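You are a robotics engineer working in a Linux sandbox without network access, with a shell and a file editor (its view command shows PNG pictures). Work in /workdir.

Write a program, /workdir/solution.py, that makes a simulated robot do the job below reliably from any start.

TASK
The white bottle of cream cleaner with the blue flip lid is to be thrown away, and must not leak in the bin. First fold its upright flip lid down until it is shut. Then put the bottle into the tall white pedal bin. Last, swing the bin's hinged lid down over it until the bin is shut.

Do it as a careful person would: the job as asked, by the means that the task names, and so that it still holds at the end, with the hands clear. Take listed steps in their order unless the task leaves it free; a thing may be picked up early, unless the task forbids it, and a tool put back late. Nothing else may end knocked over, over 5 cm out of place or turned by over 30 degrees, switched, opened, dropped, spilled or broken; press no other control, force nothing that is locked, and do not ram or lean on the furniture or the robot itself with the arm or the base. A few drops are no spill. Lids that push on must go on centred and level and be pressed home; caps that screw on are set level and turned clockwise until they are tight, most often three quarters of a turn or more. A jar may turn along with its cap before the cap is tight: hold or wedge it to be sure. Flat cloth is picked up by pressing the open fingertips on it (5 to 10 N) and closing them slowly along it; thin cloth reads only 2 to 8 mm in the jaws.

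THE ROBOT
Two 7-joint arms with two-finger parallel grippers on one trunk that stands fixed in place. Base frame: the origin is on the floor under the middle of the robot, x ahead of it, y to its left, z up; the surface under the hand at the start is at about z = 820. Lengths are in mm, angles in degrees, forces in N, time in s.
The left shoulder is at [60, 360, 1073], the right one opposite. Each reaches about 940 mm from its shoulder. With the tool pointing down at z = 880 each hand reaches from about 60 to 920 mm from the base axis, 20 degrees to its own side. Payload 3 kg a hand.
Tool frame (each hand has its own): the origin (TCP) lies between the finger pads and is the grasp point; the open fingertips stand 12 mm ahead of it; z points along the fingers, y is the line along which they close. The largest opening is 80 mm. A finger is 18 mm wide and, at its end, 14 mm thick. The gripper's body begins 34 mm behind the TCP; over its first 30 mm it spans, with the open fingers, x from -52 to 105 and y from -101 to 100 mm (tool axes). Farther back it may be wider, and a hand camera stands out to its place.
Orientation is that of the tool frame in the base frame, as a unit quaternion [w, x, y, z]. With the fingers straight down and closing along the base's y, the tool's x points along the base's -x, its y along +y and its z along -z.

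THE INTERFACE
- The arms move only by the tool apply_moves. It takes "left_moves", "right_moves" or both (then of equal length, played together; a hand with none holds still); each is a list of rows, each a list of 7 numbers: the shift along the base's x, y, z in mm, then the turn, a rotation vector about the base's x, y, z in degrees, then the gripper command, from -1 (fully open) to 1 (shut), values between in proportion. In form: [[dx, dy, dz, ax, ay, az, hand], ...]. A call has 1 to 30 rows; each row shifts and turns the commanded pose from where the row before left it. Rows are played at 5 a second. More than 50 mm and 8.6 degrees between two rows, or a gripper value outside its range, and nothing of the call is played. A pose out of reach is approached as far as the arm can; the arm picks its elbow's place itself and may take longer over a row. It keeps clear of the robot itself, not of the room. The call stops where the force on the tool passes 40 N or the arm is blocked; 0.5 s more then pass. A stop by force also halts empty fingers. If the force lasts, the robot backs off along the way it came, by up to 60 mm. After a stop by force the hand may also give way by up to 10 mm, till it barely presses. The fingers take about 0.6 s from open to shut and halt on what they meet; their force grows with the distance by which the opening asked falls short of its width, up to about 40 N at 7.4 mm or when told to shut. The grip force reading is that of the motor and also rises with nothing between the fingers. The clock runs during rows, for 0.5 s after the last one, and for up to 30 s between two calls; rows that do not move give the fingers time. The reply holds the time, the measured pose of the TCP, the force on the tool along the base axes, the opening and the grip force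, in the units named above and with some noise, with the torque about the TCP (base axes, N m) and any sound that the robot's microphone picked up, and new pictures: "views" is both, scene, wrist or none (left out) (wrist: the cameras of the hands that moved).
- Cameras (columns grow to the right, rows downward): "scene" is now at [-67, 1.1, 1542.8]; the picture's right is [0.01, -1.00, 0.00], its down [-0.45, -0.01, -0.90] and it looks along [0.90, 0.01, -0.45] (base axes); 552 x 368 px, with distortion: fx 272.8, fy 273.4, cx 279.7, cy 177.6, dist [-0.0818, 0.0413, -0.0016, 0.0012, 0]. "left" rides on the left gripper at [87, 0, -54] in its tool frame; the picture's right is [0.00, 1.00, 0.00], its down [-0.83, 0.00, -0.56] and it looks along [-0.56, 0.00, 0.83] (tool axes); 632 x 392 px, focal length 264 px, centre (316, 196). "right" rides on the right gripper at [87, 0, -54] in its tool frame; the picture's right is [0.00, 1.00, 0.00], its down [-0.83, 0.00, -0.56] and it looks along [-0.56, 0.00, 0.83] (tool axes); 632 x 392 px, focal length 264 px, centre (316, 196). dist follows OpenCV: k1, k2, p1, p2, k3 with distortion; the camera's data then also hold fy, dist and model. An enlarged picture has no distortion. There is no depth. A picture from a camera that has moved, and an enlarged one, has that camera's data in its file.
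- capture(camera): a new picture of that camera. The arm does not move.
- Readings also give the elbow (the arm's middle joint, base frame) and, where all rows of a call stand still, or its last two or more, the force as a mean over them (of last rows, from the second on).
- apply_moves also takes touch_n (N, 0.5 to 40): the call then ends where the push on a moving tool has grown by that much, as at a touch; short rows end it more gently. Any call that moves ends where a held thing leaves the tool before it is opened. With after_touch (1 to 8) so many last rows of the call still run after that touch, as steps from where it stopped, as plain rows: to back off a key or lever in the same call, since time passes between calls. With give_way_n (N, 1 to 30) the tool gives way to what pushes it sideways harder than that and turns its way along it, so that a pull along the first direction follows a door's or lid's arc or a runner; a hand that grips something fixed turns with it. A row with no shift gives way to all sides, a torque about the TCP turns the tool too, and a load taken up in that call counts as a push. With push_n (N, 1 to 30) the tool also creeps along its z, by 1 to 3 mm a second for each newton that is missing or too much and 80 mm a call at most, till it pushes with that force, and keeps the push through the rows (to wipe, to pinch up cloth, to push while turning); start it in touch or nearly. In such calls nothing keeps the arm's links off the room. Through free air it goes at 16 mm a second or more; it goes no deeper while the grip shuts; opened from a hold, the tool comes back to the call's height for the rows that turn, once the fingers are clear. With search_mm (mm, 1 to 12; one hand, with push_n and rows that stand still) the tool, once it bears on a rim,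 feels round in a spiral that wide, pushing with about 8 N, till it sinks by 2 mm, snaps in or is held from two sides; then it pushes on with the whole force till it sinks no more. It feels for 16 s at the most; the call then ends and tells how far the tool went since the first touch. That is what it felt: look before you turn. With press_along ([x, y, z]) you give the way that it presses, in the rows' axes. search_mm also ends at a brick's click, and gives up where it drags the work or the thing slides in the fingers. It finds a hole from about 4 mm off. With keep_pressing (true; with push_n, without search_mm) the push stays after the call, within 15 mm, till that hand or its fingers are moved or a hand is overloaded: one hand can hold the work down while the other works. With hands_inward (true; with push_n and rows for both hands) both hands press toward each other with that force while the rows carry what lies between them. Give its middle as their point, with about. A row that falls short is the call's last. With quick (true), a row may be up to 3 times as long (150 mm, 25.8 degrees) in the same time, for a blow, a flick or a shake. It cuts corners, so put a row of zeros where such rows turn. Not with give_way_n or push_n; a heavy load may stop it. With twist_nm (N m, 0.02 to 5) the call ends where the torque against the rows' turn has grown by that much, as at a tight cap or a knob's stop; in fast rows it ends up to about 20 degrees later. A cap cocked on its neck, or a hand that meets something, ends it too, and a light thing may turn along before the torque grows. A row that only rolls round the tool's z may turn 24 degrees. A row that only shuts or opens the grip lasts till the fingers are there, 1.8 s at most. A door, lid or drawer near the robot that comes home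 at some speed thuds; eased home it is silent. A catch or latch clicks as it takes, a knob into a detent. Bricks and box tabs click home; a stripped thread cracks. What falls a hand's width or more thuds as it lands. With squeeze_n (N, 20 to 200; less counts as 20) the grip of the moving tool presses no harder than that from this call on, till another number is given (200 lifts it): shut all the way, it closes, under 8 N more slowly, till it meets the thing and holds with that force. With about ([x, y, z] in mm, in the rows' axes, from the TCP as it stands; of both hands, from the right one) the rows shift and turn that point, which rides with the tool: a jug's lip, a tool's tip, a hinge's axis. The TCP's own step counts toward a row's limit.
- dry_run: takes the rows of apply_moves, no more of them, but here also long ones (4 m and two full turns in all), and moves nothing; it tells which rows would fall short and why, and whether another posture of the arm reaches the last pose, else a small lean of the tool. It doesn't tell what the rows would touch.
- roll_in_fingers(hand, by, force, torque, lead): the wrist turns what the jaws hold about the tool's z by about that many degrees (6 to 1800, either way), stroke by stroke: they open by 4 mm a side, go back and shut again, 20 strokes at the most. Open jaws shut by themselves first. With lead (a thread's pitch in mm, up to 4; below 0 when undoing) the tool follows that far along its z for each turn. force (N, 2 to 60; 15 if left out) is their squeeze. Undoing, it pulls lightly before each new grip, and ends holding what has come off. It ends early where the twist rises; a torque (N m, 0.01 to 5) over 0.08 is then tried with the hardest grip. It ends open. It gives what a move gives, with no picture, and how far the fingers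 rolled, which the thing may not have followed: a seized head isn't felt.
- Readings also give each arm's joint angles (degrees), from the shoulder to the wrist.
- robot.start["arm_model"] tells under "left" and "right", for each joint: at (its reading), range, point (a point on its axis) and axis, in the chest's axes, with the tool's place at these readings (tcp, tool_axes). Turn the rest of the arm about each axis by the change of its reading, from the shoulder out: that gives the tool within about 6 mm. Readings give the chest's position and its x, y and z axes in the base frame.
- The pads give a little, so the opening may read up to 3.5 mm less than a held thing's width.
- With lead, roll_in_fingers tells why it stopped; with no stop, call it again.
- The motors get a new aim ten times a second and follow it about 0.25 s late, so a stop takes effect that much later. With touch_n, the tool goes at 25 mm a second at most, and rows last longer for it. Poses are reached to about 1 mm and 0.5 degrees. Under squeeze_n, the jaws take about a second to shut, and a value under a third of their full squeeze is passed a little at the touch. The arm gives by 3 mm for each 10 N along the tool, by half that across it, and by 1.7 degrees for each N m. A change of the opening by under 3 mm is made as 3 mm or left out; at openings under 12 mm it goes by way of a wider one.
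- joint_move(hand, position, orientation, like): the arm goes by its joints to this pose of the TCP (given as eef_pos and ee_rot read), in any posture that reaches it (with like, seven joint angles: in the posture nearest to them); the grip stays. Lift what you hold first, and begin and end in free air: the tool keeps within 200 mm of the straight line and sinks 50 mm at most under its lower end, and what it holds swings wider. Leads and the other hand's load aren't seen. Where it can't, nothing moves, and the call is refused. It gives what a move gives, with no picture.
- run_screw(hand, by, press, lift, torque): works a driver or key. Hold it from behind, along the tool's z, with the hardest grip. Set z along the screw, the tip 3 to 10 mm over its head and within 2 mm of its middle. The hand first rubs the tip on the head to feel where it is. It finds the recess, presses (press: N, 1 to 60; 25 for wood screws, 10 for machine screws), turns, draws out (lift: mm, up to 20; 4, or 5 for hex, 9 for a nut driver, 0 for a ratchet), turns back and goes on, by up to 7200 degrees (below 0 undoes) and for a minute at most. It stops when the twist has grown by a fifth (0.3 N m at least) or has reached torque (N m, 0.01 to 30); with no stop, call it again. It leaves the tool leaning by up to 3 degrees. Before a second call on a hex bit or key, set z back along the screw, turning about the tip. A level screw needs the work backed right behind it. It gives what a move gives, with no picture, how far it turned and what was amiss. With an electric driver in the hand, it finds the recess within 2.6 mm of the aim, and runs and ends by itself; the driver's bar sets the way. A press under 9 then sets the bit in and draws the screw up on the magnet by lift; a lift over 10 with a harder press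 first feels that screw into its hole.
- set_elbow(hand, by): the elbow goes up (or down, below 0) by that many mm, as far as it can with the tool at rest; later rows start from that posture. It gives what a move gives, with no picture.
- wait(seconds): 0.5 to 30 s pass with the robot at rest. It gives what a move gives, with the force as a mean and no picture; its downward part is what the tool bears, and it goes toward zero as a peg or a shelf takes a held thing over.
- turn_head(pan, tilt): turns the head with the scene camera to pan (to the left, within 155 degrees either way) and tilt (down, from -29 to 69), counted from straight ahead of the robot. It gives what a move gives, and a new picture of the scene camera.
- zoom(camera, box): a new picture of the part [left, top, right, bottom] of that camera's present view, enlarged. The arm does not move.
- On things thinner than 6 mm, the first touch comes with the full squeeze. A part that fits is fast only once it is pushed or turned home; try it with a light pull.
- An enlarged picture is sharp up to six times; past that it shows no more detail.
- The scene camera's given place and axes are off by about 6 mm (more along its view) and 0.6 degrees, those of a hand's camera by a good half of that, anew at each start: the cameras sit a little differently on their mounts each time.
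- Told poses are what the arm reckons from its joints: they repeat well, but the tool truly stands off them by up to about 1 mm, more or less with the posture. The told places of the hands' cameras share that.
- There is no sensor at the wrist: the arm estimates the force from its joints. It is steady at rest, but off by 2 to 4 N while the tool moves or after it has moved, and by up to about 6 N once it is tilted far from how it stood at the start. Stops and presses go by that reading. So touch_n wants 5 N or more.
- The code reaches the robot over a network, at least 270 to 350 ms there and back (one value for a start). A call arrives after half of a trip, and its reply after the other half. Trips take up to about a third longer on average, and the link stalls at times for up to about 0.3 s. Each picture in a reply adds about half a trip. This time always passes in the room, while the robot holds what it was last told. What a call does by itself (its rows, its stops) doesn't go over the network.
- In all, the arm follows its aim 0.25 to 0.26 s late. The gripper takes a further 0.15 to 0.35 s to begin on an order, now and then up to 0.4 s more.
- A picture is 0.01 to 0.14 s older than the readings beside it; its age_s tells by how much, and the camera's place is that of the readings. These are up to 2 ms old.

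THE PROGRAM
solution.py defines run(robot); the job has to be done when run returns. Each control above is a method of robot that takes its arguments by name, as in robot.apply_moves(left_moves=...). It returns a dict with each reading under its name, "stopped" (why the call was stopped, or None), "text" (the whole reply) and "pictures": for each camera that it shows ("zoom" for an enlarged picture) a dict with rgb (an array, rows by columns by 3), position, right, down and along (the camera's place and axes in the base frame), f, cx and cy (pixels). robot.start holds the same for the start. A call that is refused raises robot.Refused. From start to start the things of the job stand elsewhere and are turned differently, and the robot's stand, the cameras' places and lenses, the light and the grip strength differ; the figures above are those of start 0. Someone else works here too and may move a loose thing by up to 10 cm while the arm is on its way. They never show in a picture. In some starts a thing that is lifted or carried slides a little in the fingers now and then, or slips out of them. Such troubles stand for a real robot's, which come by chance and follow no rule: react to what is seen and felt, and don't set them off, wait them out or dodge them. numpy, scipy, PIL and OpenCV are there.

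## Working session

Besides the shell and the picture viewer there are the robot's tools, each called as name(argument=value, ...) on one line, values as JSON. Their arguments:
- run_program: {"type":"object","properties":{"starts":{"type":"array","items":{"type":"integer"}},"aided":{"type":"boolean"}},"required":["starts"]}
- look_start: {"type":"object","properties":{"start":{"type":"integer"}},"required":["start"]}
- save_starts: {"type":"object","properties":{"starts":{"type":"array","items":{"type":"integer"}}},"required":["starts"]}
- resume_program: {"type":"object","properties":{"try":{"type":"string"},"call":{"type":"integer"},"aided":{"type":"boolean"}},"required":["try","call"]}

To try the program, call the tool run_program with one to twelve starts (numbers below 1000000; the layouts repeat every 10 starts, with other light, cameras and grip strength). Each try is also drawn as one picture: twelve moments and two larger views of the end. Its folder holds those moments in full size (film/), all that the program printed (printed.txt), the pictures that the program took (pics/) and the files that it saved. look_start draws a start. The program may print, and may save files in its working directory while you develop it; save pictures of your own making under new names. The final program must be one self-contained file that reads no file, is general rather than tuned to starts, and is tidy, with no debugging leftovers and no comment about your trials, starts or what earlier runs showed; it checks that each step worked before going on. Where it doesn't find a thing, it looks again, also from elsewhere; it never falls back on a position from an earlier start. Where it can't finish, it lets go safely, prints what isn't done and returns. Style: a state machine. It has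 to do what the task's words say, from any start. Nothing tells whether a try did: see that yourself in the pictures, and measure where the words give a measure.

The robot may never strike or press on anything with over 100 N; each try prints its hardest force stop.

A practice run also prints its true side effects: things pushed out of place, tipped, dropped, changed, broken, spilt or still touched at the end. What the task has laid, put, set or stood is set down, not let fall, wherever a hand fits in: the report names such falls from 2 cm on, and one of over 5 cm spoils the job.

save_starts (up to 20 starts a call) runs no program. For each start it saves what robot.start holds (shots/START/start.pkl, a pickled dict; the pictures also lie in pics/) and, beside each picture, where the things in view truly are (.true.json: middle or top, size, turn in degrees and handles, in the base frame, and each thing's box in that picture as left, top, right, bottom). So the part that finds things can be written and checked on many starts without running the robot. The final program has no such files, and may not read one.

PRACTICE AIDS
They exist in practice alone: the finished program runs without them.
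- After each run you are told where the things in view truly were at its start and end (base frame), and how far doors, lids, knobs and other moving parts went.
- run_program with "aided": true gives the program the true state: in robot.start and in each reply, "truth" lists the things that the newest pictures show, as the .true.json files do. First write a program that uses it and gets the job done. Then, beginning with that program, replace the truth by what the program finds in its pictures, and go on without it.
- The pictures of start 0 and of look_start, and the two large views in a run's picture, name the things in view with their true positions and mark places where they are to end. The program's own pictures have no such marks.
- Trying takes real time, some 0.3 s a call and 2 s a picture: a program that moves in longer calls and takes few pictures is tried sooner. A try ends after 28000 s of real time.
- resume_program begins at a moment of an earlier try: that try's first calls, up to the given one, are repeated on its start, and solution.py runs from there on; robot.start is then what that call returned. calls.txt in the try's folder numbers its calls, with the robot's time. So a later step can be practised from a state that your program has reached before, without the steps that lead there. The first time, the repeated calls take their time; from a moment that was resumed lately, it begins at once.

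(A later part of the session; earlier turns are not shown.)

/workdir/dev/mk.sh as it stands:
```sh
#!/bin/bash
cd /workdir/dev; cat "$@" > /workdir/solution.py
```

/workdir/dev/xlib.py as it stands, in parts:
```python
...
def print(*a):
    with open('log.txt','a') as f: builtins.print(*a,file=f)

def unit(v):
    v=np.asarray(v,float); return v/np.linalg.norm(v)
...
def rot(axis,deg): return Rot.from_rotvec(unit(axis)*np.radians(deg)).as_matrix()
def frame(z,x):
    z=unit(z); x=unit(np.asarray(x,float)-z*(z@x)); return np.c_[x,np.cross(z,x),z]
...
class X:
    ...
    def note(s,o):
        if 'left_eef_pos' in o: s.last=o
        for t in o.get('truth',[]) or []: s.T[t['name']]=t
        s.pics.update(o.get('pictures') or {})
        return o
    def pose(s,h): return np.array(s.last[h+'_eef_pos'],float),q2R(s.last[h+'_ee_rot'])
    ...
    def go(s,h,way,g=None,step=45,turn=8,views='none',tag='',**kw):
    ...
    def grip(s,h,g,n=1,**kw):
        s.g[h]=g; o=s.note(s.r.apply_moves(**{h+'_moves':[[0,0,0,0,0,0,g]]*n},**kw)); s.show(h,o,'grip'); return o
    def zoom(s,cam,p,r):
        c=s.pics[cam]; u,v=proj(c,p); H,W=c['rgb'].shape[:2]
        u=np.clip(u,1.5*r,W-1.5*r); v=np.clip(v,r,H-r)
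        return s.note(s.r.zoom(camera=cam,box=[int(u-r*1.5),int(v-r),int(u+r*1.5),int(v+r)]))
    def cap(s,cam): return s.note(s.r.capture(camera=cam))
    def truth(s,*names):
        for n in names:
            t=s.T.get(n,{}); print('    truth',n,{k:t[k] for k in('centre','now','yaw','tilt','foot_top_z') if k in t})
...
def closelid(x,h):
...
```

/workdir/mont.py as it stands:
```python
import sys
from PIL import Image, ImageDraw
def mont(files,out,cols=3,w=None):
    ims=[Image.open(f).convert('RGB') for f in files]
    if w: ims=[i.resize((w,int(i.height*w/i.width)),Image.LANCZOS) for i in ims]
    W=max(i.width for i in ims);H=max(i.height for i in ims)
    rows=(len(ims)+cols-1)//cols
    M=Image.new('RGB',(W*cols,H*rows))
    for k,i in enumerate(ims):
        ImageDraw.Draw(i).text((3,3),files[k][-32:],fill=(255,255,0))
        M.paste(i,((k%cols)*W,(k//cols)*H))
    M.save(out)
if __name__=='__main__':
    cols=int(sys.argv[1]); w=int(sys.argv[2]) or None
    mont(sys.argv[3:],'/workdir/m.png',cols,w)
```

run_program(starts=[2,12,9,19], aided=true)

```text
start 2: the program ran to its end; ended at 50 s after 32 calls; force stops 0; side effects: cream cleaner is still touched; picture: runs/008_start2/film.png
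truly, at the start (base frame, mm): cream cleaner flip lid middle [420.0, -313.0, 1046.0], turned to 100.0 degrees (shut 0.0, open 150.0); cream cleaner middle [429.0, -287.0, 923.0], turned 161.0 degrees; pedal bin middle [500.0, 140.0, 992.0], turned -90.0 degrees; pedal bin lid middle [648.0, 140.0, 1294.0], turned to 94.0 degrees (shut 0.0, open 94.0); spice jar middle [875.0, 253.0, 1620.0], turned -82.0 degrees; kettle lid middle [881.0, 545.0, 1035.0], turned to -0.0 degrees (shut 0.0, open 82.0)
truly, at the end (base frame, mm): cream cleaner flip lid middle [424.0, -284.0, 1085.0], turned to -0.0 degrees (shut 0.0, open 150.0); cream cleaner middle [424.0, -285.0, 977.0], turned 161.0 degrees; pedal bin middle [500.0, 140.0, 992.0], turned -90.0 degrees; pedal bin lid middle [648.0, 140.0, 1294.0], turned to 94.0 degrees (shut 0.0, open 94.0); tumbler middle [600.0, -270.0, 866.0], turned -90.0 degrees; kitchen scale tare button middle [574.0, -155.0, 839.0], slid to -0.0 (shut 0.0, open 2.0); cereal bowl middle [630.0, -400.0, 854.0], turned -90.0 degrees; kitchen scale middle [660.0, -100.0, 829.0], turned -90.0 degrees; saucepan lid middle [632.0, -600.0, 935.0], turned 0.0 degrees; saucepan middle [715.0, -600.0, 869.0], turned 0.0 degrees; spice jar middle [875.0, 253.0, 1620.0], turned -82.0 degrees; kettle lid middle [881.0, 545.0, 1035.0], turned to -0.0 degrees (shut 0.0, open 82.0)
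truly, parts that move: cream cleaner flip lid turns from 0 (shut) to 150 (open) degrees: 100 at the start, -0 to 100 on the way, -0 at the end; pedal bin lid turns from 0 (shut) to 94 (open) degrees: 94 at the start, 94 to 94 on the way, 94 at the end; kettle lid turns from 0 (shut) to 82 (open) degrees: -0 at the start, -0 to -0 on the way, -0 at the end; kitchen scale tare button slides from 0 (shut) to 2 (open) mm: -0 at the start, -0 to -0 on the way, -0 at the end

start 12: the program ran to its end; ended at 35 s after 23 calls; force stops 0; side effects: cream cleaner lid is still touched; picture: runs/008_start12/film.png
truly, at the start (base frame, mm): cream cleaner flip lid middle [420.0, -313.0, 1046.0], turned to 100.0 degrees (shut 0.0, open 150.0); cream cleaner middle [429.0, -287.0, 923.0], turned 161.0 degrees; pedal bin middle [500.0, 140.0, 992.0], turned -90.0 degrees; pedal bin lid middle [648.0, 140.0, 1294.0], turned to 94.0 degrees (shut 0.0, open 94.0); spice jar middle [875.0, 253.0, 1620.0], turned -82.0 degrees; kettle lid middle [881.0, 545.0, 1035.0], turned to -0.0 degrees (shut 0.0, open 82.0)
truly, at the end (base frame, mm): cream cleaner middle [239.0, -188.0, 820.0], turned -79.0 degrees; pedal bin middle [500.0, 140.0, 992.0], turned -90.0 degrees; pedal bin lid middle [648.0, 140.0, 1294.0], turned to 94.0 degrees (shut 0.0, open 94.0); tumbler middle [600.0, -270.0, 866.0], turned -90.0 degrees; kitchen scale tare button middle [574.0, -155.0, 839.0], slid to -0.0 (shut 0.0, open 2.0); cereal bowl middle [630.0, -400.0, 854.0], turned -90.0 degrees; spice jar middle [875.0, 253.0, 1620.0], turned -82.0 degrees; kettle lid middle [881.0, 545.0, 1035.0], turned to -0.0 degrees (shut 0.0, open 82.0)
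truly, parts that move: cream cleaner flip lid turns from 0 (shut) to 150 (open) degrees: 100 at the start, -0 to 100 on the way, -0 at the end; pedal bin lid turns from 0 (shut) to 94 (open) degrees: 94 at the start, 94 to 94 on the way, 94 at the end; kettle lid turns from 0 (shut) to 82 (open) degrees: -0 at the start, -0 to -0 on the way, -0 at the end; kitchen scale tare button slides from 0 (shut) to 2 (open) mm: -0 at the start, -0 to -0 on the way, -0 at the end; top drawer of the left unit slides from 0 (shut) to 635 (open) mm: 0 at the start, 0 to 0 on the way, 0 at the end

start 9: the program ran to its end; ended at 33 s after 21 calls; force stops 0; side effects: none; picture: runs/008_start9/film.png
truly, at the start (base frame, mm): cream cleaner flip lid middle [467.0, -176.0, 1046.0], turned to 100.0 degrees (shut 0.0, open 150.0); cream cleaner middle [492.0, -186.0, 923.0], turned 69.0 degrees; pedal bin middle [600.0, 140.0, 992.0], turned -90.0 degrees; pedal bin lid middle [748.0, 140.0, 1294.0], turned to 94.0 degrees (shut 0.0, open 94.0)
truly, at the end (base frame, mm): cream cleaner flip lid middle [444.0, -163.0, 1039.0], turned to 133.5 degrees (shut 0.0, open 150.0); cream cleaner middle [477.0, -175.0, 923.0], turned 69.0 degrees; pedal bin middle [600.0, 140.0, 992.0], turned -90.0 degrees; pedal bin lid middle [748.0, 140.0, 1294.0], turned to 94.0 degrees (shut 0.0, open 94.0); kitchen scale tare button middle [674.0, -155.0, 839.0], slid to -0.0 (shut 0.0, open 2.0); tumbler middle [700.0, -270.0, 866.0], turned -90.0 degrees; kitchen scale middle [760.0, -100.0, 829.0], turned -90.0 degrees; cereal bowl middle [730.0, -400.0, 854.0], turned -90.0 degrees; pedal middle [450.0, 140.0, 859.0], turned to -0.0 degrees (shut 0.0, open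 6.0)
truly, parts that move: cream cleaner flip lid turns from 0 (shut) to 150 (open) degrees: 100 at the start, -0 to 133.5 on the way, 133.5 at the end; pedal bin lid turns from 0 (shut) to 94 (open) degrees: 94 at the start, 94 to 94 on the way, 94 at the end; kitchen scale tare button slides from 0 (shut) to 2 (open) mm: -0 at the start, -0 to -0 on the way, -0 at the end; pedal turns from 0 (shut) to 6 (open) degrees: -0 at the start, -0 to -0 on the way, -0 at the end; top drawer of the left unit slides from 0 (shut) to 635 (open) mm: 0 at the start, 0 to 0 on the way, 0 at the end

start 19: the program ran to its end; ended at 49 s after 32 calls; force stops 0; side effects: cream cleaner is still touched; picture: runs/008_start19/film.png
truly, at the start (base frame, mm): cream cleaner flip lid middle [467.0, -176.0, 1046.0], turned to 100.0 degrees (shut 0.0, open 150.0); cream cleaner middle [492.0, -186.0, 923.0], turned 69.0 degrees; pedal bin middle [600.0, 140.0, 992.0], turned -90.0 degrees; pedal bin lid middle [748.0, 140.0, 1294.0], turned to 94.0 degrees (shut 0.0, open 94.0)
truly, at the end (base frame, mm): cream cleaner flip lid middle [491.0, -186.0, 1087.0], turned to -0.0 degrees (shut 0.0, open 150.0); cream cleaner middle [491.0, -188.0, 980.0], turned 69.0 degrees; pedal bin middle [600.0, 140.0, 992.0], turned -90.0 degrees; pedal bin lid middle [748.0, 140.0, 1294.0], turned to 94.0 degrees (shut 0.0, open 94.0); kitchen scale tare button middle [674.0, -155.0, 839.0], slid to -0.0 (shut 0.0, open 2.0); tumbler middle [700.0, -270.0, 866.0], turned -90.0 degrees; kitchen scale middle [760.0, -100.0, 829.0], turned -90.0 degrees; cereal bowl middle [730.0, -400.0, 854.0], turned -90.0 degrees; pedal middle [450.0, 140.0, 859.0], turned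 to -0.0 degrees (shut 0.0, open 6.0)
truly, parts that move: cream cleaner flip lid turns from 0 (shut) to 150 (open) degrees: 100 at the start, -0 to 100 on the way, -0 at the end; pedal bin lid turns from 0 (shut) to 94 (open) degrees: 94 at the start, 94 to 94 on the way, 94 at the end; kitchen scale tare button slides from 0 (shut) to 2 (open) mm: -0 at the start, -0 to -0 on the way, -0 at the end; pedal turns from 0 (shut) to 6 (open) degrees: -0 at the start, -0 to -0 on the way, -0 at the end; top drawer of the left unit slides from 0 (shut) to 635 (open) mm: 0 at the start, 0 to 0 on the way, 0 at the end
```

```bash
cd /workdir; for d in runs/008_*; do echo $d; tail -n +6 $d/log.txt | sed 's/q \[[^]]*\]//; s/err None//; s/right p \[ *[-0-9.]* *[-0-9.]* *\([0-9.]*\) *\]/z \1/; s/err \[[^]]*\]//' | tr '\n' ' ' | sed 's/\(\[[0-9]*\.[0-9]\] \)/\n\1/g' | awk '{$1=$1};1' | cut -c1-150 | awk 'NR<8 || NR%4==0 || /stopp/'; done
```

```text
runs/008_start12

[12.7] grip z 1002.1 F [0.2, -0.8, -1.6] w 39.0 41.1 | []
[14.3] z 1059.4 F [-1.9, 0.0, -7.3] w 39.0 41.0 | [] rel [ 0.7 0.2 -79.4] 0 -0.0
[15.6] z 1110.7 F [-0.6, -0.1, -8.1] w 39.0 40.9 | [] rel [ 0.6 -0.8 -79.7] 0 -0.0
[16.9] z 1159.6 F [-1.3, -1.7, -8.6] w 39.0 41.1 | [] rel [ 1.5 0.1 -79.6] 0 -0.0
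[18.1] z 1210.4 F [0.9, 0.2, -7.9] w 39.0 41.1 | [] rel [ 1. -0.3 -79.4] 0 -0.0
[19.5] z 1260.1 F [-0.9, 0.6, -8.3] w 39.0 40.9 | [] rel [ 0.7 -0.3 -79.1] 0 -0.0
[20.8] z 1199.5 F [-1.1, -2.1, -7.5] w 39.0 40.4 | [] rel [ 1.6 -0.9 -79.5] 1 -0.0
[25.9] z 1199.2 F [0.5, -2.0, -7.6] w 39.0 41.2 | [] rel [ 0.7 -0.1 -79.2] 0 -0.0
[31.7] z 1200.5 F [-0.9, -1.2, -8.7] w 38.6 0.6 | [] rel [ -0.6 0.3 -83.5] 0 -0.0
[32.5] z 1208.4 F [-0.1, -1.4, -1.7] w 0.0 31.2 | stopped in row 1 (right hand): the held thing left the tool; the comma ['heard: thud'] rel [-192.7 9
runs/008_start19

[13.5] grip z 1002.4 F [0.1, -0.5, 0.8] w 38.7 44.2 | []
[15.0] z 1060. F [0.4, 1.2, -6.5] w 38.7 44.3 | [] rel [ 0.4 -1.5 -79. ] 1 -0.0
[16.2] z 1110.3 F [1.0, 0.0, -8.0] w 38.7 44.0 | [] rel [ 0.6 -0.8 -79.3] 0 -0.0
[17.5] z 1160. F [-0.5, 0.5, -7.3] w 38.7 43.8 | [] rel [ 0. -1.3 -80. ] 1 -0.0
[18.7] z 1210.2 F [-1.4, -0.5, -6.6] w 38.7 43.9 | [] rel [ 0.3 -0.3 -79.2] 0 -0.0
[20.2] z 1260. F [-0.9, 0.9, -5.5] w 38.7 44.1 | [] rel [ 0. -1.4 -80. ] 1 -0.0
[21.5] z 1199.6 F [-0.3, 0.9, -6.3] w 38.7 44.3 | [] rel [ -0.1 -0.3 -79.6] 0 -0.0
[26.6] z 1199.5 F [0.2, 0.2, -7.5] w 38.7 44.3 | [] rel [ 0.5 -1.1 -79.5] 1 -0.0
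[32.3] z 1200.2 F [-0.4, -1.3, -6.6] w 38.7 43.6 | [] rel [ -0.1 -1.5 -79.2] 1 -0.0
[37.8] z 1200. F [0.2, -0.3, -5.8] w 38.7 43.9 | [] rel [ -0.1 -1.5 -79. ] 1 -0.0
[43.4] z 1199.6 F [-0.6, -1.1, -5.9] w 38.7 43.9 | [] rel [ 0.3 -1.4 -79.6] 1 -0.0
runs/008_start2

[13.6] grip z 1002.8 F [0.3, 0.3, 0.1] w 38.8 27.1 | []
[15.1] z 1059.1 F [1.7, -0.5, -6.1] w 38.8 27.2 | [] rel [ 0.4 -0.6 -80.1] 0 -0.0
[16.4] z 1110.4 F [1.3, 1.1, -6.7] w 38.8 26.5 | [] rel [ 0.8 -0.8 -80.4] 0 -0.0
[17.7] z 1161. F [1.1, 0.4, -7.9] w 38.8 27.0 | [] rel [ 1.9 -1.3 -80. ] 1 -0.0
[19.0] z 1209.3 F [1.5, 0.7, -6.8] w 38.8 26.8 | [] rel [ 1.5 -1.1 -80.3] 1 -0.0
[20.4] z 1259.9 F [0.7, -0.7, -7.2] w 38.8 27.0 | [] rel [ 1.8 -1. -79.9] 1 -0.0
[21.7] z 1200.8 F [2.4, 0.7, -5.3] w 38.8 27.2 | [] rel [ 1.1 -0.7 -80.8] 0 -0.0
[26.8] z 1200.6 F [0.5, -0.8, -8.0] w 38.8 26.8 | [] rel [ 1.5 -0.8 -80.6] 1 -0.0
[32.7] z 1200.3 F [0.4, -0.2, -5.8] w 38.2 25.3 | [] rel [ -1.7 1.1 -82.3] 0 -0.0
[38.6] z 1199.8 F [2.5, 0.2, -7.2] w 38.2 25.0 | [] rel [ -3.3 0.6 -82.8] 0 -0.0
[44.2] z 1200.2 F [1.0, 0.4, -7.5] w 38.2 25.7 | [] rel [ -4.8 1.2 -83.2] 0 -0.0
runs/008_start9

[13.7] grip z 1002.2 F [1.1, 0.7, -0.7] w 38.8 40.8 | []
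[15.1] z 1059.5 F [0.2, 0.8, -7.3] w 38.8 40.9 | [] rel [ 0.6 -0.9 -79.5] 0 -0.0
[16.3] z 1110.3 F [-0.2, 0.2, -8.4] w 38.8 40.8 | [] rel [ 0.5 -0.9 -79.3] 0 -0.0
[17.6] z 1160.5 F [0.0, 1.6, -9.3] w 38.8 41.2 | [] rel [ -0.3 -1.2 -79.5] 1 -0.0
[18.8] z 1209.3 F [1.1, 0.4, -7.0] w 38.8 41.4 | [] rel [ 0.1 -1.3 -79.3] 0 -0.0
[20.1] z 1260.7 F [0.3, 0.3, -7.6] w 38.8 41.3 | [] rel [ -0.8 -1.1 -79.7] 0 -0.0
[21.3] z 1200.3 F [0.9, 1.4, -5.6] w 38.8 40.8 | [] rel [ 0.8 -1.2 -79.3] 0 -0.0
[26.1] z 1199.9 F [-0.2, -0.3, -7.1] w 38.8 41.8 | [] rel [ 0.4 -0.7 -78.9] 0 -0.0
[30.6] z 1140.4 F [-0.4, 0.8, -0.2] w 0.0 31.5 | stopped in row 2 (right hand): the held thing left the tool; the comma ['heard: thud'] rel [ -26.6 15
```

```bash
cd /workdir/dev
cat > e6.py <<'E'
def run(robot):
    x=X(robot); h='right'
    b,u,R=closelid(x,h); C=np.array(x.T['pedal bin']['centre'])*[1,1,0]
    x.go(h,[(b+Z*1090,R),(b+Z*1090,R),(b+Z*1090,R),(b+Z*1020,R),(b+Z*1012,R)],g=-1)
    x.grip(h,1,views='wrist')
    d=unit(C-[60,-360,0]); s=np.cross(Z,d)
    def T(al): return frame(-Z*np.cos(np.radians(al))+d*np.sin(np.radians(al)),-d)
    def at(al,z,off=0): return (C+Z*z+d*off,T(al))
    x.go(h,[(b+Z*1200,R),at(20,1300,-250),at(45,1395,-200),at(45,1395)],views='both')
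    x.truth('cream cleaner')
    x.go(h,[at(30,1300),at(0,1230),at(0,1170)],views='both')
    x.truth('cream cleaner')
    x.grip(h,-1,n=3,views='wrist')
    x.truth('cream cleaner','cream cleaner flip lid')
    x.go(h,[at(0,1230),at(30,1300,-100),at(30,1300,-300)],views='wrist')
    x.truth('cream cleaner','cream cleaner flip lid')
    # lid: left hand, horizontal, from the left side
    h='left'; L=x.T['pedal bin lid']; P=np.array(L['pivot']); u=unit((C-P)*[1,1,0])
    def lid(th,r,n): 
        t=np.radians(th); return P+r*(u*np.cos(t)+Z*np.sin(t))+n*(-u*np.sin(t)+Z*np.cos(t))
    R=frame(unit([0.3,-1,-0.6]),[0,0,1])
    p,_=x.pose(h)
    x.go(h,[(np.array([560,480,1400]),R),(lid(94,190,70)+[0,200,0],R),(lid(94,190,70)+[0,70,0],R)],g=1,views='both')
    for th in (90,84,80,76,72,66,60):
        x.go(h,[(lid(th,190,70)+[0,70,0],R)],step=10); x.truth('pedal bin lid')
        x.note(robot.wait(seconds=0.5)); x.truth('pedal bin lid')
    x.cap('scene')
E
./mk.sh xlib.py e6.py
```

```text
(no output)
```

run_program(starts=[3], aided=true)

```text
start 3: the program ran to its end; ended at 53 s after 26 calls; force stops 0; side effects: none; picture: runs/009_start3/film.png
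truly, at the start (base frame, mm): cream cleaner flip lid middle [472.0, -211.0, 1046.0], turned to 100.0 degrees (shut 0.0, open 150.0); cream cleaner middle [491.0, -191.0, 923.0], turned 137.0 degrees; pedal bin middle [500.0, 190.0, 992.0], turned -90.0 degrees; pedal bin lid middle [648.0, 190.0, 1294.0], turned to 94.0 degrees (shut 0.0, open 94.0); saucepan lid middle [632.0, -550.0, 935.0], turned 0.0 degrees; spice jar middle [875.0, 303.0, 1620.0], turned -82.0 degrees; rice cooker lid middle [883.0, 250.0, 1035.0], turned -90.0 degrees; spice jar middle [871.0, 240.0, 1620.0], turned -99.0 degrees
truly, at the end (base frame, mm): pedal bin middle [508.0, 186.0, 992.0], turned -94.0 degrees; pedal bin lid middle [507.0, 186.0, 1183.0], turned to -0.0 degrees (shut 0.0, open 94.0); spice jar middle [871.0, 240.0, 1620.0], turned -99.0 degrees; spice jar middle [875.0, 303.0, 1620.0], turned -82.0 degrees; spice jar middle [873.0, 177.0, 1620.0], turned -94.0 degrees; mug middle [893.0, 39.0, 1617.0], turned -92.0 degrees
truly, parts that move: cream cleaner flip lid turns from 0 (shut) to 150 (open) degrees: 100 at the start, -0 to 100 on the way, 100 at the end; pedal bin lid turns from 0 (shut) to 94 (open) degrees: 94 at the start, -0 to 94 on the way, -0 at the end; kitchen scale tare button slides from 0 (shut) to 2 (open) mm: -0 at the start, -0 to -0 on the way, -0 at the end; pedal turns from 0 (shut) to 6 (open) degrees: -0 at the start, -0 to -0 on the way, -0 at the end; rice cooker heat dial turns from 210 (shut) to 0 (open) degrees: 210 at the start, 210 to 210 on the way, 210 at the end
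```

```bash
cd /workdir; tail -n +6 runs/009_start3/log.txt | cut -c1-200
```

```text
[13.0] grip right p [ 491.4 -190.4 1013.1] err None F [-0.1, 0.4, 0.7] w 39.6 31.2 q [3, -10, 18, 139, 4, 51, 62] |  []
[19.4]  right p [ 500.2  189.9 1394.2] err [ 0.2 -0.1 -0.8] F [0.7, -0.8, -6.5] w 39.6 31.2 q [29, 7, 24, 81, -4, 48, 2] |  []
    truth cream cleaner {'centre': [517.0, 211.0, 1307.0], 'yaw': -129.0, 'tilt': 18, 'foot_top_z': [1197.0, 1417.0]}
[22.4]  right p [ 499.6  190.1 1170.8] err [-0.4  0.1  0.8] F [0.6, -0.2, -5.8] w 39.6 30.8 q [36, 31, 23, 63, -12, 88, 5] |  []
    truth cream cleaner {'centre': [484.0, 169.0, 1083.0], 'yaw': -128.0, 'tilt': 16, 'foot_top_z': [973.0, 1193.0]}
[24.7] grip right p [ 499.5  189.9 1170.6] err None F [2.0, -1.6, 0.2] w 79.5 0.0 q [37, 32, 23, 61, -12, 89, 5] |  ['heard: thud']
    truth cream cleaner {'centre': [476.0, 155.0, 948.0], 'yaw': -110.0, 'tilt': 3, 'foot_top_z': [843.0, 1053.0]}
    truth cream cleaner flip lid {'centre': [499.0, 140.0, 1071.0], 'now': 100.0}
[28.1]  right p [ 312.7  -44.7 1299.2] err [ 0.1 -0.4 -0.8] F [1.3, 0.9, 0.0] w 79.5 0.1 q [31, -46, 13, 135, 16, 61, -12] |  []
    truth cream cleaner {'centre': [478.0, 161.0, 947.0], 'yaw': -110.0, 'tilt': 0, 'foot_top_z': [844.0, 1049.0]}
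    truth cream cleaner flip lid {'centre': [504.0, 151.0, 1070.0], 'now': 100.0}
[33.4]  left p [ 707.8  261.4 1355.5] err [-0.3  1.4  1.8] F [-2.6, 1.0, 3.7] w 0.0 24.2 q [-1, 9, -5, 81, 60, 81, 95] |  []
[35.0]  left p [ 694.5  260.  1358.1] err [-0.5  0.  -0.9] F [-0.2, -0.5, 2.5] w 0.0 24.9 q [-1, 6, -5, 85, 61, 80, 94] |  []
    truth pedal bin lid {'centre': [644.0, 176.0, 1295.0], 'now': 88.8}
    truth pedal bin lid {'centre': [644.0, 176.0, 1295.0], 'now': 88.8}
[37.7]  left p [ 675.   258.2 1364.6] err [ 0.2 -1.8 -0.7] F [-3.1, -3.6, 1.4] w 0.0 24.5 q [-1, 2, -5, 89, 60, 80, 94] |  []
    truth pedal bin lid {'centre': [643.0, 176.0, 1295.0], 'now': 88.5}
    truth pedal bin lid {'centre': [643.0, 176.0, 1295.0], 'now': 88.5}
[40.2]  left p [ 660.6  259.9 1367.7] err [-0.3 -0.1 -0.6] F [-0.4, -3.1, -0.3] w 0.0 24.2 q [-1, 0, -5, 91, 60, 80, 94] |  []
    truth pedal bin lid {'centre': [636.0, 177.0, 1296.0], 'now': 85.2}
    truth pedal bin lid {'centre': [636.0, 177.0, 1296.0], 'now': 85.2}
[42.7]  left p [ 646.9  259.7 1371. ] err [-0.1 -0.3  0.7] F [-1.8, -3.0, 1.3] w 0.0 24.4 q [-1, -3, -5, 94, 59, 80, 94] |  []
    truth pedal bin lid {'centre': [627.0, 177.0, 1296.0], 'now': 81.2}
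    truth pedal bin lid {'centre': [627.0, 177.0, 1296.0], 'now': 81.2}
[45.2]  left p [ 632.6  259.6 1370.7] err [-0.3 -0.4 -0.6] F [-0.3, -2.7, 0.4] w 0.0 23.8 q [-1, -6, -5, 97, 60, 80, 94] |  []
    truth pedal bin lid {'centre': [618.0, 178.0, 1295.0], 'now': 76.9}
    truth pedal bin lid {'centre': [618.0, 178.0, 1295.0], 'now': 76.9}
[47.9]  left p [ 611.8  259.7 1371.8] err [ 0.1 -0.3  0.8] F [-2.3, -3.5, -0.5] w 0.0 23.7 q [-1, -9, -5, 101, 59, 80, 94] |  []
    truth pedal bin lid {'centre': [599.0, 180.0, 1291.0], 'now': 68.2}
    truth pedal bin lid {'centre': [507.0, 186.0, 1183.0], 'now': -0.0}
[50.6]  left p [ 590.5  260.6 1368. ] err [-0.1  0.6 -0.5] F [-1.2, -3.0, 1.4] w 0.0 24.2 q [-1, -13, -5, 105, 59, 80, 93] |  []
    truth pedal bin lid {'centre': [507.0, 186.0, 1183.0], 'now': -0.0}
    truth pedal bin lid {'centre': [507.0, 186.0, 1183.0], 'now': -0.0}
```

```bash
cd /workdir/dev
cat > e7.py <<'E'
import json
def run(robot):
    x=X(robot); h='left'
    C=np.array(x.T['pedal bin']['centre'])*[1,1,0]
    d=unit(C-[60,360,0]); s=np.cross(Z,d)
    def T(al): return frame(-Z*np.cos(np.radians(al))+d*np.sin(np.radians(al)),-d)
    def at(al,z,off=0,sd=0): return (C+Z*z+d*off+s*sd,T(al))
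    x.go(h,[(np.array([400,360,1320]),None),at(0,1330,-100),at(0,1330,-40)],views='both')
    x.zoom(h,x.T['pedal bin lid']['pivot'],60); x.zoom(h,C+Z*1165-d*120,40)
    x.go(h,[at(0,1250),at(0,1160)])
    x.go(h,[at(0,1090)],touch_n=6)
    for z in (1090,1030):
      for off,sd in ((0,40),(0,-40),(50,0),(-50,0)):
        x.go(h,[at(0,z)],step=10)
        x.go(h,[at(0,z,off,sd)],touch_n=4,step=2); 
        p=x.pose(h)[0]-C; print('   contact',z,off,sd,'d',round(p@d,1),'s',round(p@s,1)); x.truth('pedal bin')
    x.go(h,[at(0,1030)],step=10,views='wrist')
    x.go(h,[at(0,1250)],step=20)
    x.go(h,[at(40,1330,-150)],views='wrist')
    x.go(h,[(np.array([400,360,1320]),frame(-Z,[-1,0,0]))])
    h='right'
    L=x.T['pedal bin lid']; P=np.array(L['pivot'])
    R=frame(unit([0,1,-0.675]),-Z)
    R=frame(unit([0.0,0.56,-0.83]),[0,-1,0])
    R=rot([1,0,0],56)@frame(-Z,[0,-1,0])
    x.go(h,[(P+[15,-280,80],R)],views='both')
    x.zoom(h,P+[10,0,200],100); x.zoom(h,P,40); x.zoom(h,np.array(L['handles'][0]),35)
E
./mk.sh xlib.py e7.py
```

```text
(no output)
```

run_program(starts=[3], aided=true)

```text
start 3: the program ran to its end; ended at 61 s after 29 calls; force stops 0; side effects: none; picture: runs/010_start3/film.png
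truly, at the start (base frame, mm): cream cleaner flip lid middle [472.0, -211.0, 1046.0], turned to 100.0 degrees (shut 0.0, open 150.0); cream cleaner middle [491.0, -191.0, 923.0], turned 137.0 degrees; pedal bin middle [500.0, 190.0, 992.0], turned -90.0 degrees; pedal bin lid middle [648.0, 190.0, 1294.0], turned to 94.0 degrees (shut 0.0, open 94.0); saucepan lid middle [632.0, -550.0, 935.0], turned 0.0 degrees; spice jar middle [875.0, 303.0, 1620.0], turned -82.0 degrees; rice cooker lid middle [883.0, 250.0, 1035.0], turned -90.0 degrees; spice jar middle [871.0, 240.0, 1620.0], turned -99.0 degrees
truly, at the end (base frame, mm): cream cleaner flip lid middle [472.0, -211.0, 1046.0], turned to 100.0 degrees (shut 0.0, open 150.0); cream cleaner middle [491.0, -191.0, 923.0], turned 137.0 degrees; pedal bin middle [499.0, 190.0, 992.0], turned -90.0 degrees; pedal bin lid middle [647.0, 190.0, 1294.0], turned to 94.0 degrees (shut 0.0, open 94.0); lid middle [845.0, -90.0, 964.0], turned -90.0 degrees; spray bottle trigger middle [970.0, -83.0, 1045.0], turned to -0.0 degrees (shut 0.0, open 20.0); kitchen scale tare button middle [574.0, -105.0, 839.0], slid to -0.0 (shut 0.0, open 2.0); rice jar middle [845.0, -90.0, 894.0], turned -90.0 degrees; tumbler middle [600.0, -220.0, 866.0], turned -90.0 degrees; kitchen scale middle [660.0, -50.0, 829.0], turned -90.0 degrees
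truly, parts that move: cream cleaner flip lid turns from 0 (shut) to 150 (open) degrees: 100 at the start, 100 to 100 on the way, 100 at the end; pedal bin lid turns from 0 (shut) to 94 (open) degrees: 94 at the start, 94 to 94 on the way, 94 at the end; pedal turns from 0 (shut) to 6 (open) degrees: -0 at the start, -0 to -0 on the way, -0 at the end; rice cooker heat dial turns from 210 (shut) to 0 (open) degrees: 210 at the start, 210 to 210 on the way, 210 at the end; kitchen scale tare button slides from 0 (shut) to 2 (open) mm: -0 at the start, -0 to -0 on the way, -0 at the end; spray bottle trigger turns from 0 (shut) to 20 (open) degrees: -0 at the start, -0 to -0 on the way, -0 at the end
```

```bash
cd /workdir; cat runs/010_start3/log.txt | grep -v "truth\|| *\[\]" | cut -c1-150;  grep truth runs/010_start3/log.txt | uniq; tail -1 runs/010_start3/log.txt; python3 mont.py 3 0 $(ls runs/010_start3/pics/*.png | grep -v "000_\|scene")
```

```text
[12.7]  left p [ 505.1  203.  1090.4] err [ -9.3 -24.3   0.4] F [0.4, -0.8, 0.1] w 79.9 0.0 q [8, -14, 10, 131, 3, 63, -4] | stopped in row 9 (left ha
   contact 1090 0 40 d 0.1 s 14.0
[16.6]  left p [ 494.9  177.3 1090.2] err [ 9.3 24.6  0.2] F [0.5, -1.0, 1.0] w 79.9 0.1 q [10, -14, 12, 131, 3, 63, -1] | stopped in row 9 (left hand
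   contact 1090 0 -40 d -0.2 s -13.7
[23.4]  left p [ 538.9  174.6 1090.3] err [-7.7  2.6  0.3] F [-0.7, -0.4, -0.2] w 79.9 0.3 q [9, -7, 12, 124, 2, 63, -1] | stopped in row 24 (left han
   contact 1090 50 0 d 41.8 s -0.3
[26.9]  left p [ 494.6  192.2 1090.1] err [ 41.2 -15.8   0.1] F [0.5, -0.6, 0.3] w 79.9 0.1 q [9, -15, 11, 132, 3, 63, -3] | stopped in row 5 (left ha
   contact 1090 -50 0 d -5.8 s 0.1
[31.7]  left p [ 505.3  202.5 1029.4] err [ -9.1 -24.8  -0.6] F [-0.2, 0.4, 0.8] w 79.9 0.1 q [9, -10, 11, 136, 2, 54, -4] | stopped in row 9 (left ha
   contact 1030 0 40 d 0.4 s 13.6
[35.4]  left p [ 496.2  177.9 1029.8] err [10.6 25.2 -0.2] F [-0.2, 0.6, 0.2] w 79.9 0.1 q [10, -10, 12, 136, 3, 54, -1] | stopped in row 8 (left hand
   contact 1030 0 -40 d 0.8 s -12.7
[42.1]  left p [ 537.9  174.9 1029.6] err [-8.7  2.9 -0.4] F [-0.6, -0.4, 0.3] w 79.9 0.0 q [9, -4, 12, 129, 0, 54, 0] | stopped in row 23 (left hand)
   contact 1030 50 0 d 40.8 s -0.4
[45.7]  left p [ 493.9  192.5 1031. ] err [ 40.5 -15.5   1. ] F [-0.3, 0.6, -0.1] w 79.9 0.0 q [9, -11, 12, 138, 3, 54, -2] | stopped in row 5 (left h
   contact 1030 -50 0 d -6.6 s 0.1
    truth pedal bin {'centre': [500.0, 190.0, 992.0], 'yaw': -90.0, 'tilt': 0, 'foot_top_z': [820.0, 1165.0]}
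    truth pedal bin {'centre': [499.0, 190.0, 992.0], 'yaw': -90.0, 'tilt': 0, 'foot_top_z': [820.0, 1165.0]}
[59.0]  right p [ 639.3  -90.9 1249.7] err [ 0.3 -0.9  0.7] F [3.1, -0.9, 1.6] w 79.9 0.0 q [15, 5, -4, 98, 58, 73, -95] |  []
```

View /workdir/m.png

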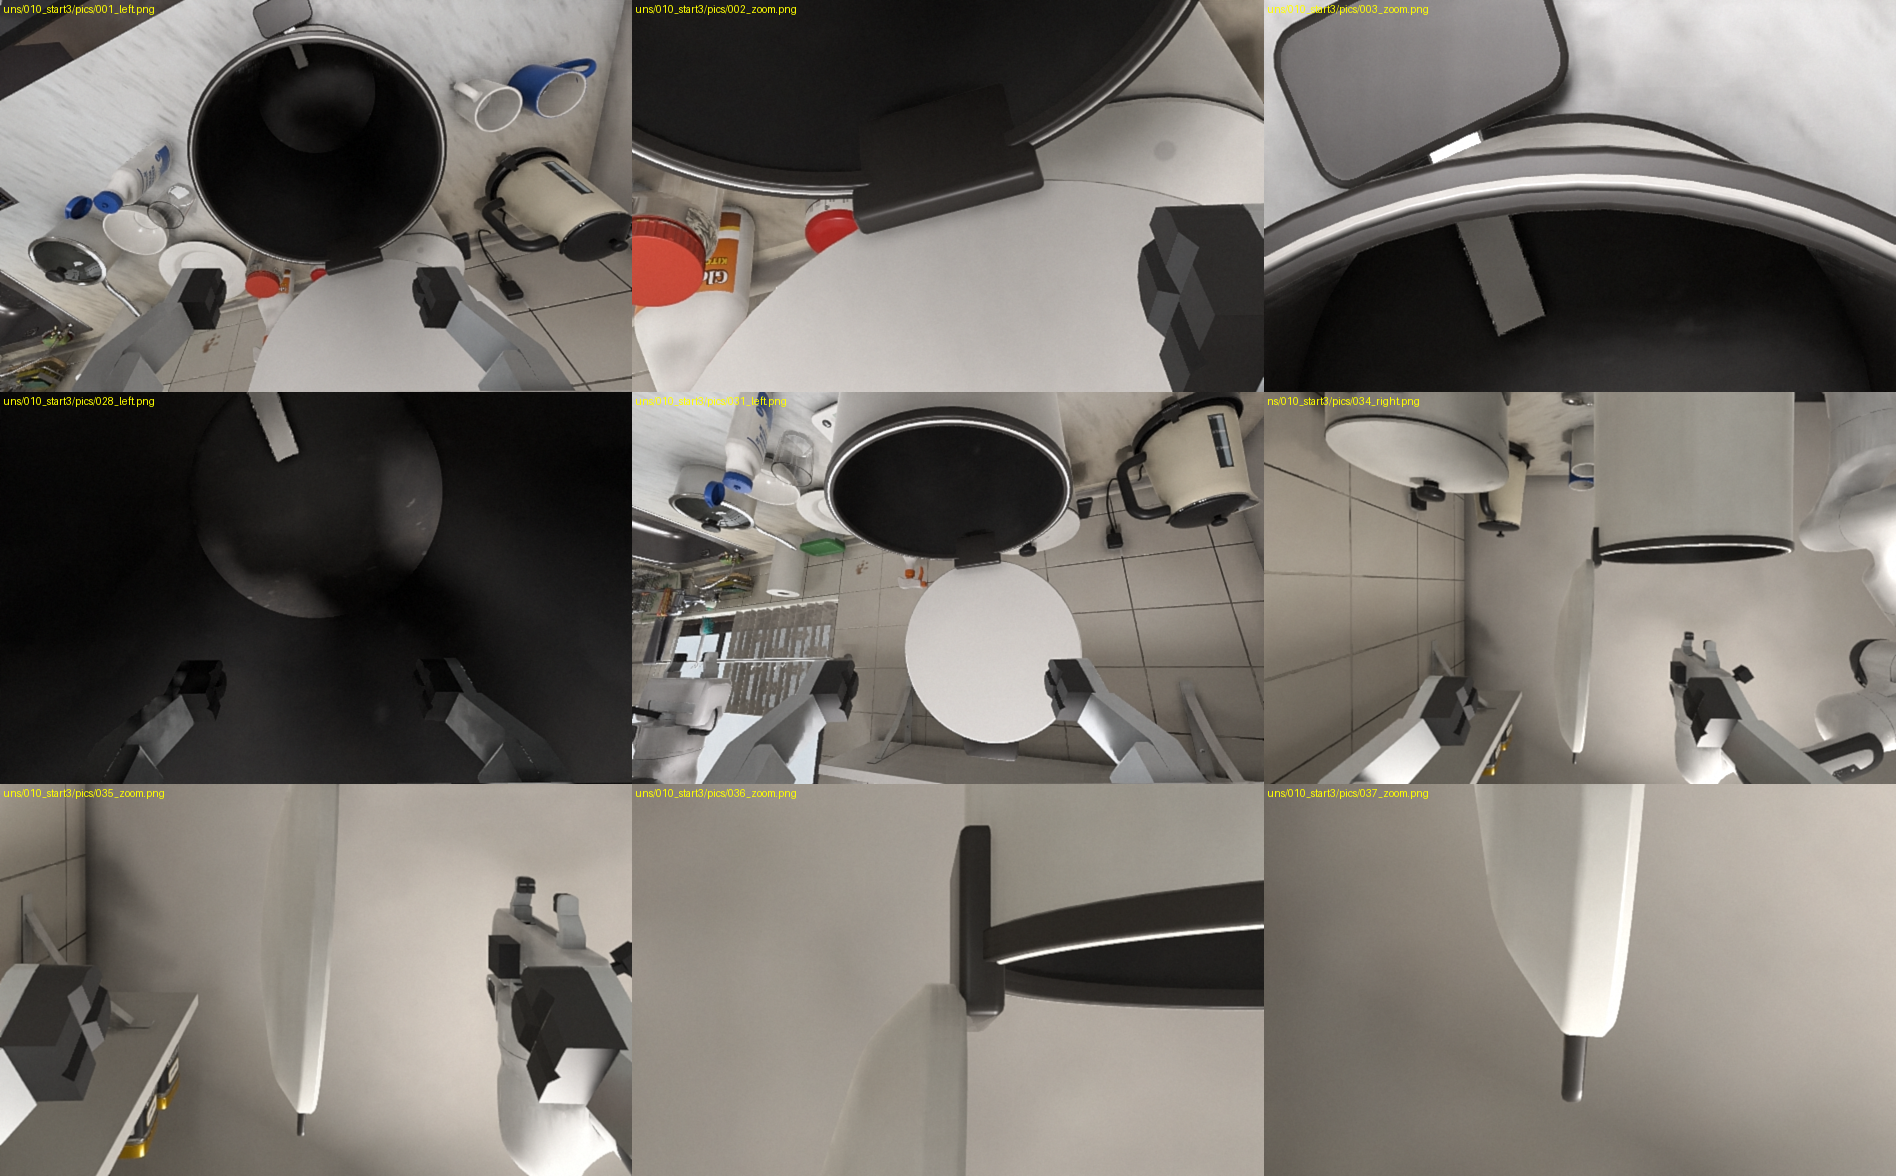

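```bash
cd /workdir/dev
cat > e8.py <<'E'
import pickle
def run(robot):
    x=X(robot); rng=np.random.default_rng(int(robot.start['pictures']['scene']['f']*10)); D=[]
    for h,sg in (('right',-1),('left',1)):
        sh=np.array([60,360*sg,1073.])
        for k in range(22):
            while True:
                az=np.radians(rng.uniform(-8,50))*-sg; r=rng.uniform(330,800); z=rng.uniform(1010,1380)
                p=np.array([60+r*np.cos(az),sh[1]+r*np.sin(az),z]); al=rng.uniform(0,45)*(rng.random()<.6)
                dz=z+207*np.cos(np.radians(al))-88*np.sin(np.radians(al))-1073
                if np.hypot(dz,r-88*np.cos(np.radians(al))-207*np.sin(np.radians(al)))>700: continue
                if p[0]>(800 if h=='right' else 520) or p[1]>(0 if h=='right' else 500) or p[1]<(-500 if h=='right' else -50) or (h=='left' and z<1200): continue
                if h=='right' and z<1120: continue
                break
            az2=az+np.radians(rng.uniform(-50,50)); d=np.array([np.cos(az2),np.sin(az2),0])
            R=frame(-Z*np.cos(np.radians(al))+d*np.sin(np.radians(al)),-d)@rot(Z,rng.uniform(-70,70))
            rows=x.rows(h,[(p,R)],-1,step=rng.choice([20,48]))[:30]
            q0=x.last[h+'_joint angles']; p0=x.pose(h)
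            o=x.note(robot.apply_moves(**{h+'_moves':rows}))
            D.append((h,q0,p0,rows,o[h+'_joint angles'],x.pose(h),o['stopped'],o['t']))
            if k%7==3:
                q0=x.last[h+'_joint angles']; p0=x.pose(h); rows=[[0,0,0,0,0,0,-1]]*15
                o=x.note(robot.apply_moves(**{h+'_moves':rows}))
                D.append((h,q0,p0,rows,o[h+'_joint angles'],x.pose(h),o['stopped'],o['t']))
        x.go(h,[(np.array([450,360*sg,1300]),frame(-Z,[-1,0,0]))])
    pickle.dump((robot.start['arm_model'],D),open('ik.pkl','wb'))
E
./mk.sh xlib.py e8.py
```

```text
(no output)
```

run_program(starts=[5,15], aided=true)

```text
start 5: the program ran to its end; ended at 158 s after 52 calls; force stops 0; side effects: none; picture: runs/011_start5/film.png
truly, at the start (base frame, mm): cream cleaner flip lid middle [495.0, -189.0, 1046.0], turned to 100.0 degrees (shut 0.0, open 150.0); cream cleaner middle [519.0, -177.0, 923.0], turned 116.0 degrees; pedal bin middle [700.0, 190.0, 992.0], turned -90.0 degrees; pedal bin lid middle [848.0, 190.0, 1294.0], turned to 94.0 degrees (shut 0.0, open 94.0)
truly, at the end (base frame, mm): cream cleaner flip lid middle [495.0, -189.0, 1046.0], turned to 100.0 degrees (shut 0.0, open 150.0); cream cleaner middle [519.0, -177.0, 923.0], turned 116.0 degrees; pedal bin middle [700.0, 190.0, 992.0], turned -90.0 degrees; pedal bin lid middle [848.0, 190.0, 1294.0], turned to 94.0 degrees (shut 0.0, open 94.0)
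truly, parts that move: cream cleaner flip lid turns from 0 (shut) to 150 (open) degrees: 100 at the start, 100 to 100 on the way, 100 at the end; pedal bin lid turns from 0 (shut) to 94 (open) degrees: 94 at the start, 94 to 94 on the way, 94 at the end; pedal turns from 0 (shut) to 6 (open) degrees: -0 at the start, -0 to -0 on the way, -0 at the end; kitchen scale tare button slides from 0 (shut) to 2 (open) mm: -0 at the start, -0 to -0 on the way, -0 at the end

start 15: the program ran to its end; ended at 161 s after 52 calls; force stops 0; side effects: none; picture: runs/011_start15/film.png
truly, at the start (base frame, mm): cream cleaner flip lid middle [495.0, -189.0, 1046.0], turned to 100.0 degrees (shut 0.0, open 150.0); cream cleaner middle [519.0, -177.0, 923.0], turned 116.0 degrees; pedal bin middle [700.0, 190.0, 992.0], turned -90.0 degrees; pedal bin lid middle [848.0, 190.0, 1294.0], turned to 94.0 degrees (shut 0.0, open 94.0)
truly, at the end (base frame, mm): cream cleaner flip lid middle [495.0, -189.0, 1046.0], turned to 100.0 degrees (shut 0.0, open 150.0); cream cleaner middle [519.0, -177.0, 923.0], turned 116.0 degrees; pedal bin middle [700.0, 190.0, 992.0], turned -90.0 degrees; pedal bin lid middle [848.0, 190.0, 1294.0], turned to 94.0 degrees (shut 0.0, open 94.0)
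truly, parts that move: cream cleaner flip lid turns from 0 (shut) to 150 (open) degrees: 100 at the start, 100 to 100 on the way, 100 at the end; pedal bin lid turns from 0 (shut) to 94 (open) degrees: 94 at the start, 94 to 94 on the way, 94 at the end; pedal turns from 0 (shut) to 6 (open) degrees: -0 at the start, -0 to -0 on the way, -0 at the end; kitchen scale tare button slides from 0 (shut) to 2 (open) mm: -0 at the start, -0 to -0 on the way, -0 at the end; rice cooker heat dial turns from 210 (shut) to 0 (open) degrees: 210 at the start, 210 to 210 on the way, 210 at the end; spray bottle trigger turns from 0 (shut) to 20 (open) degrees: -0 at the start, -0 to -0 on the way, -0 at the end
```

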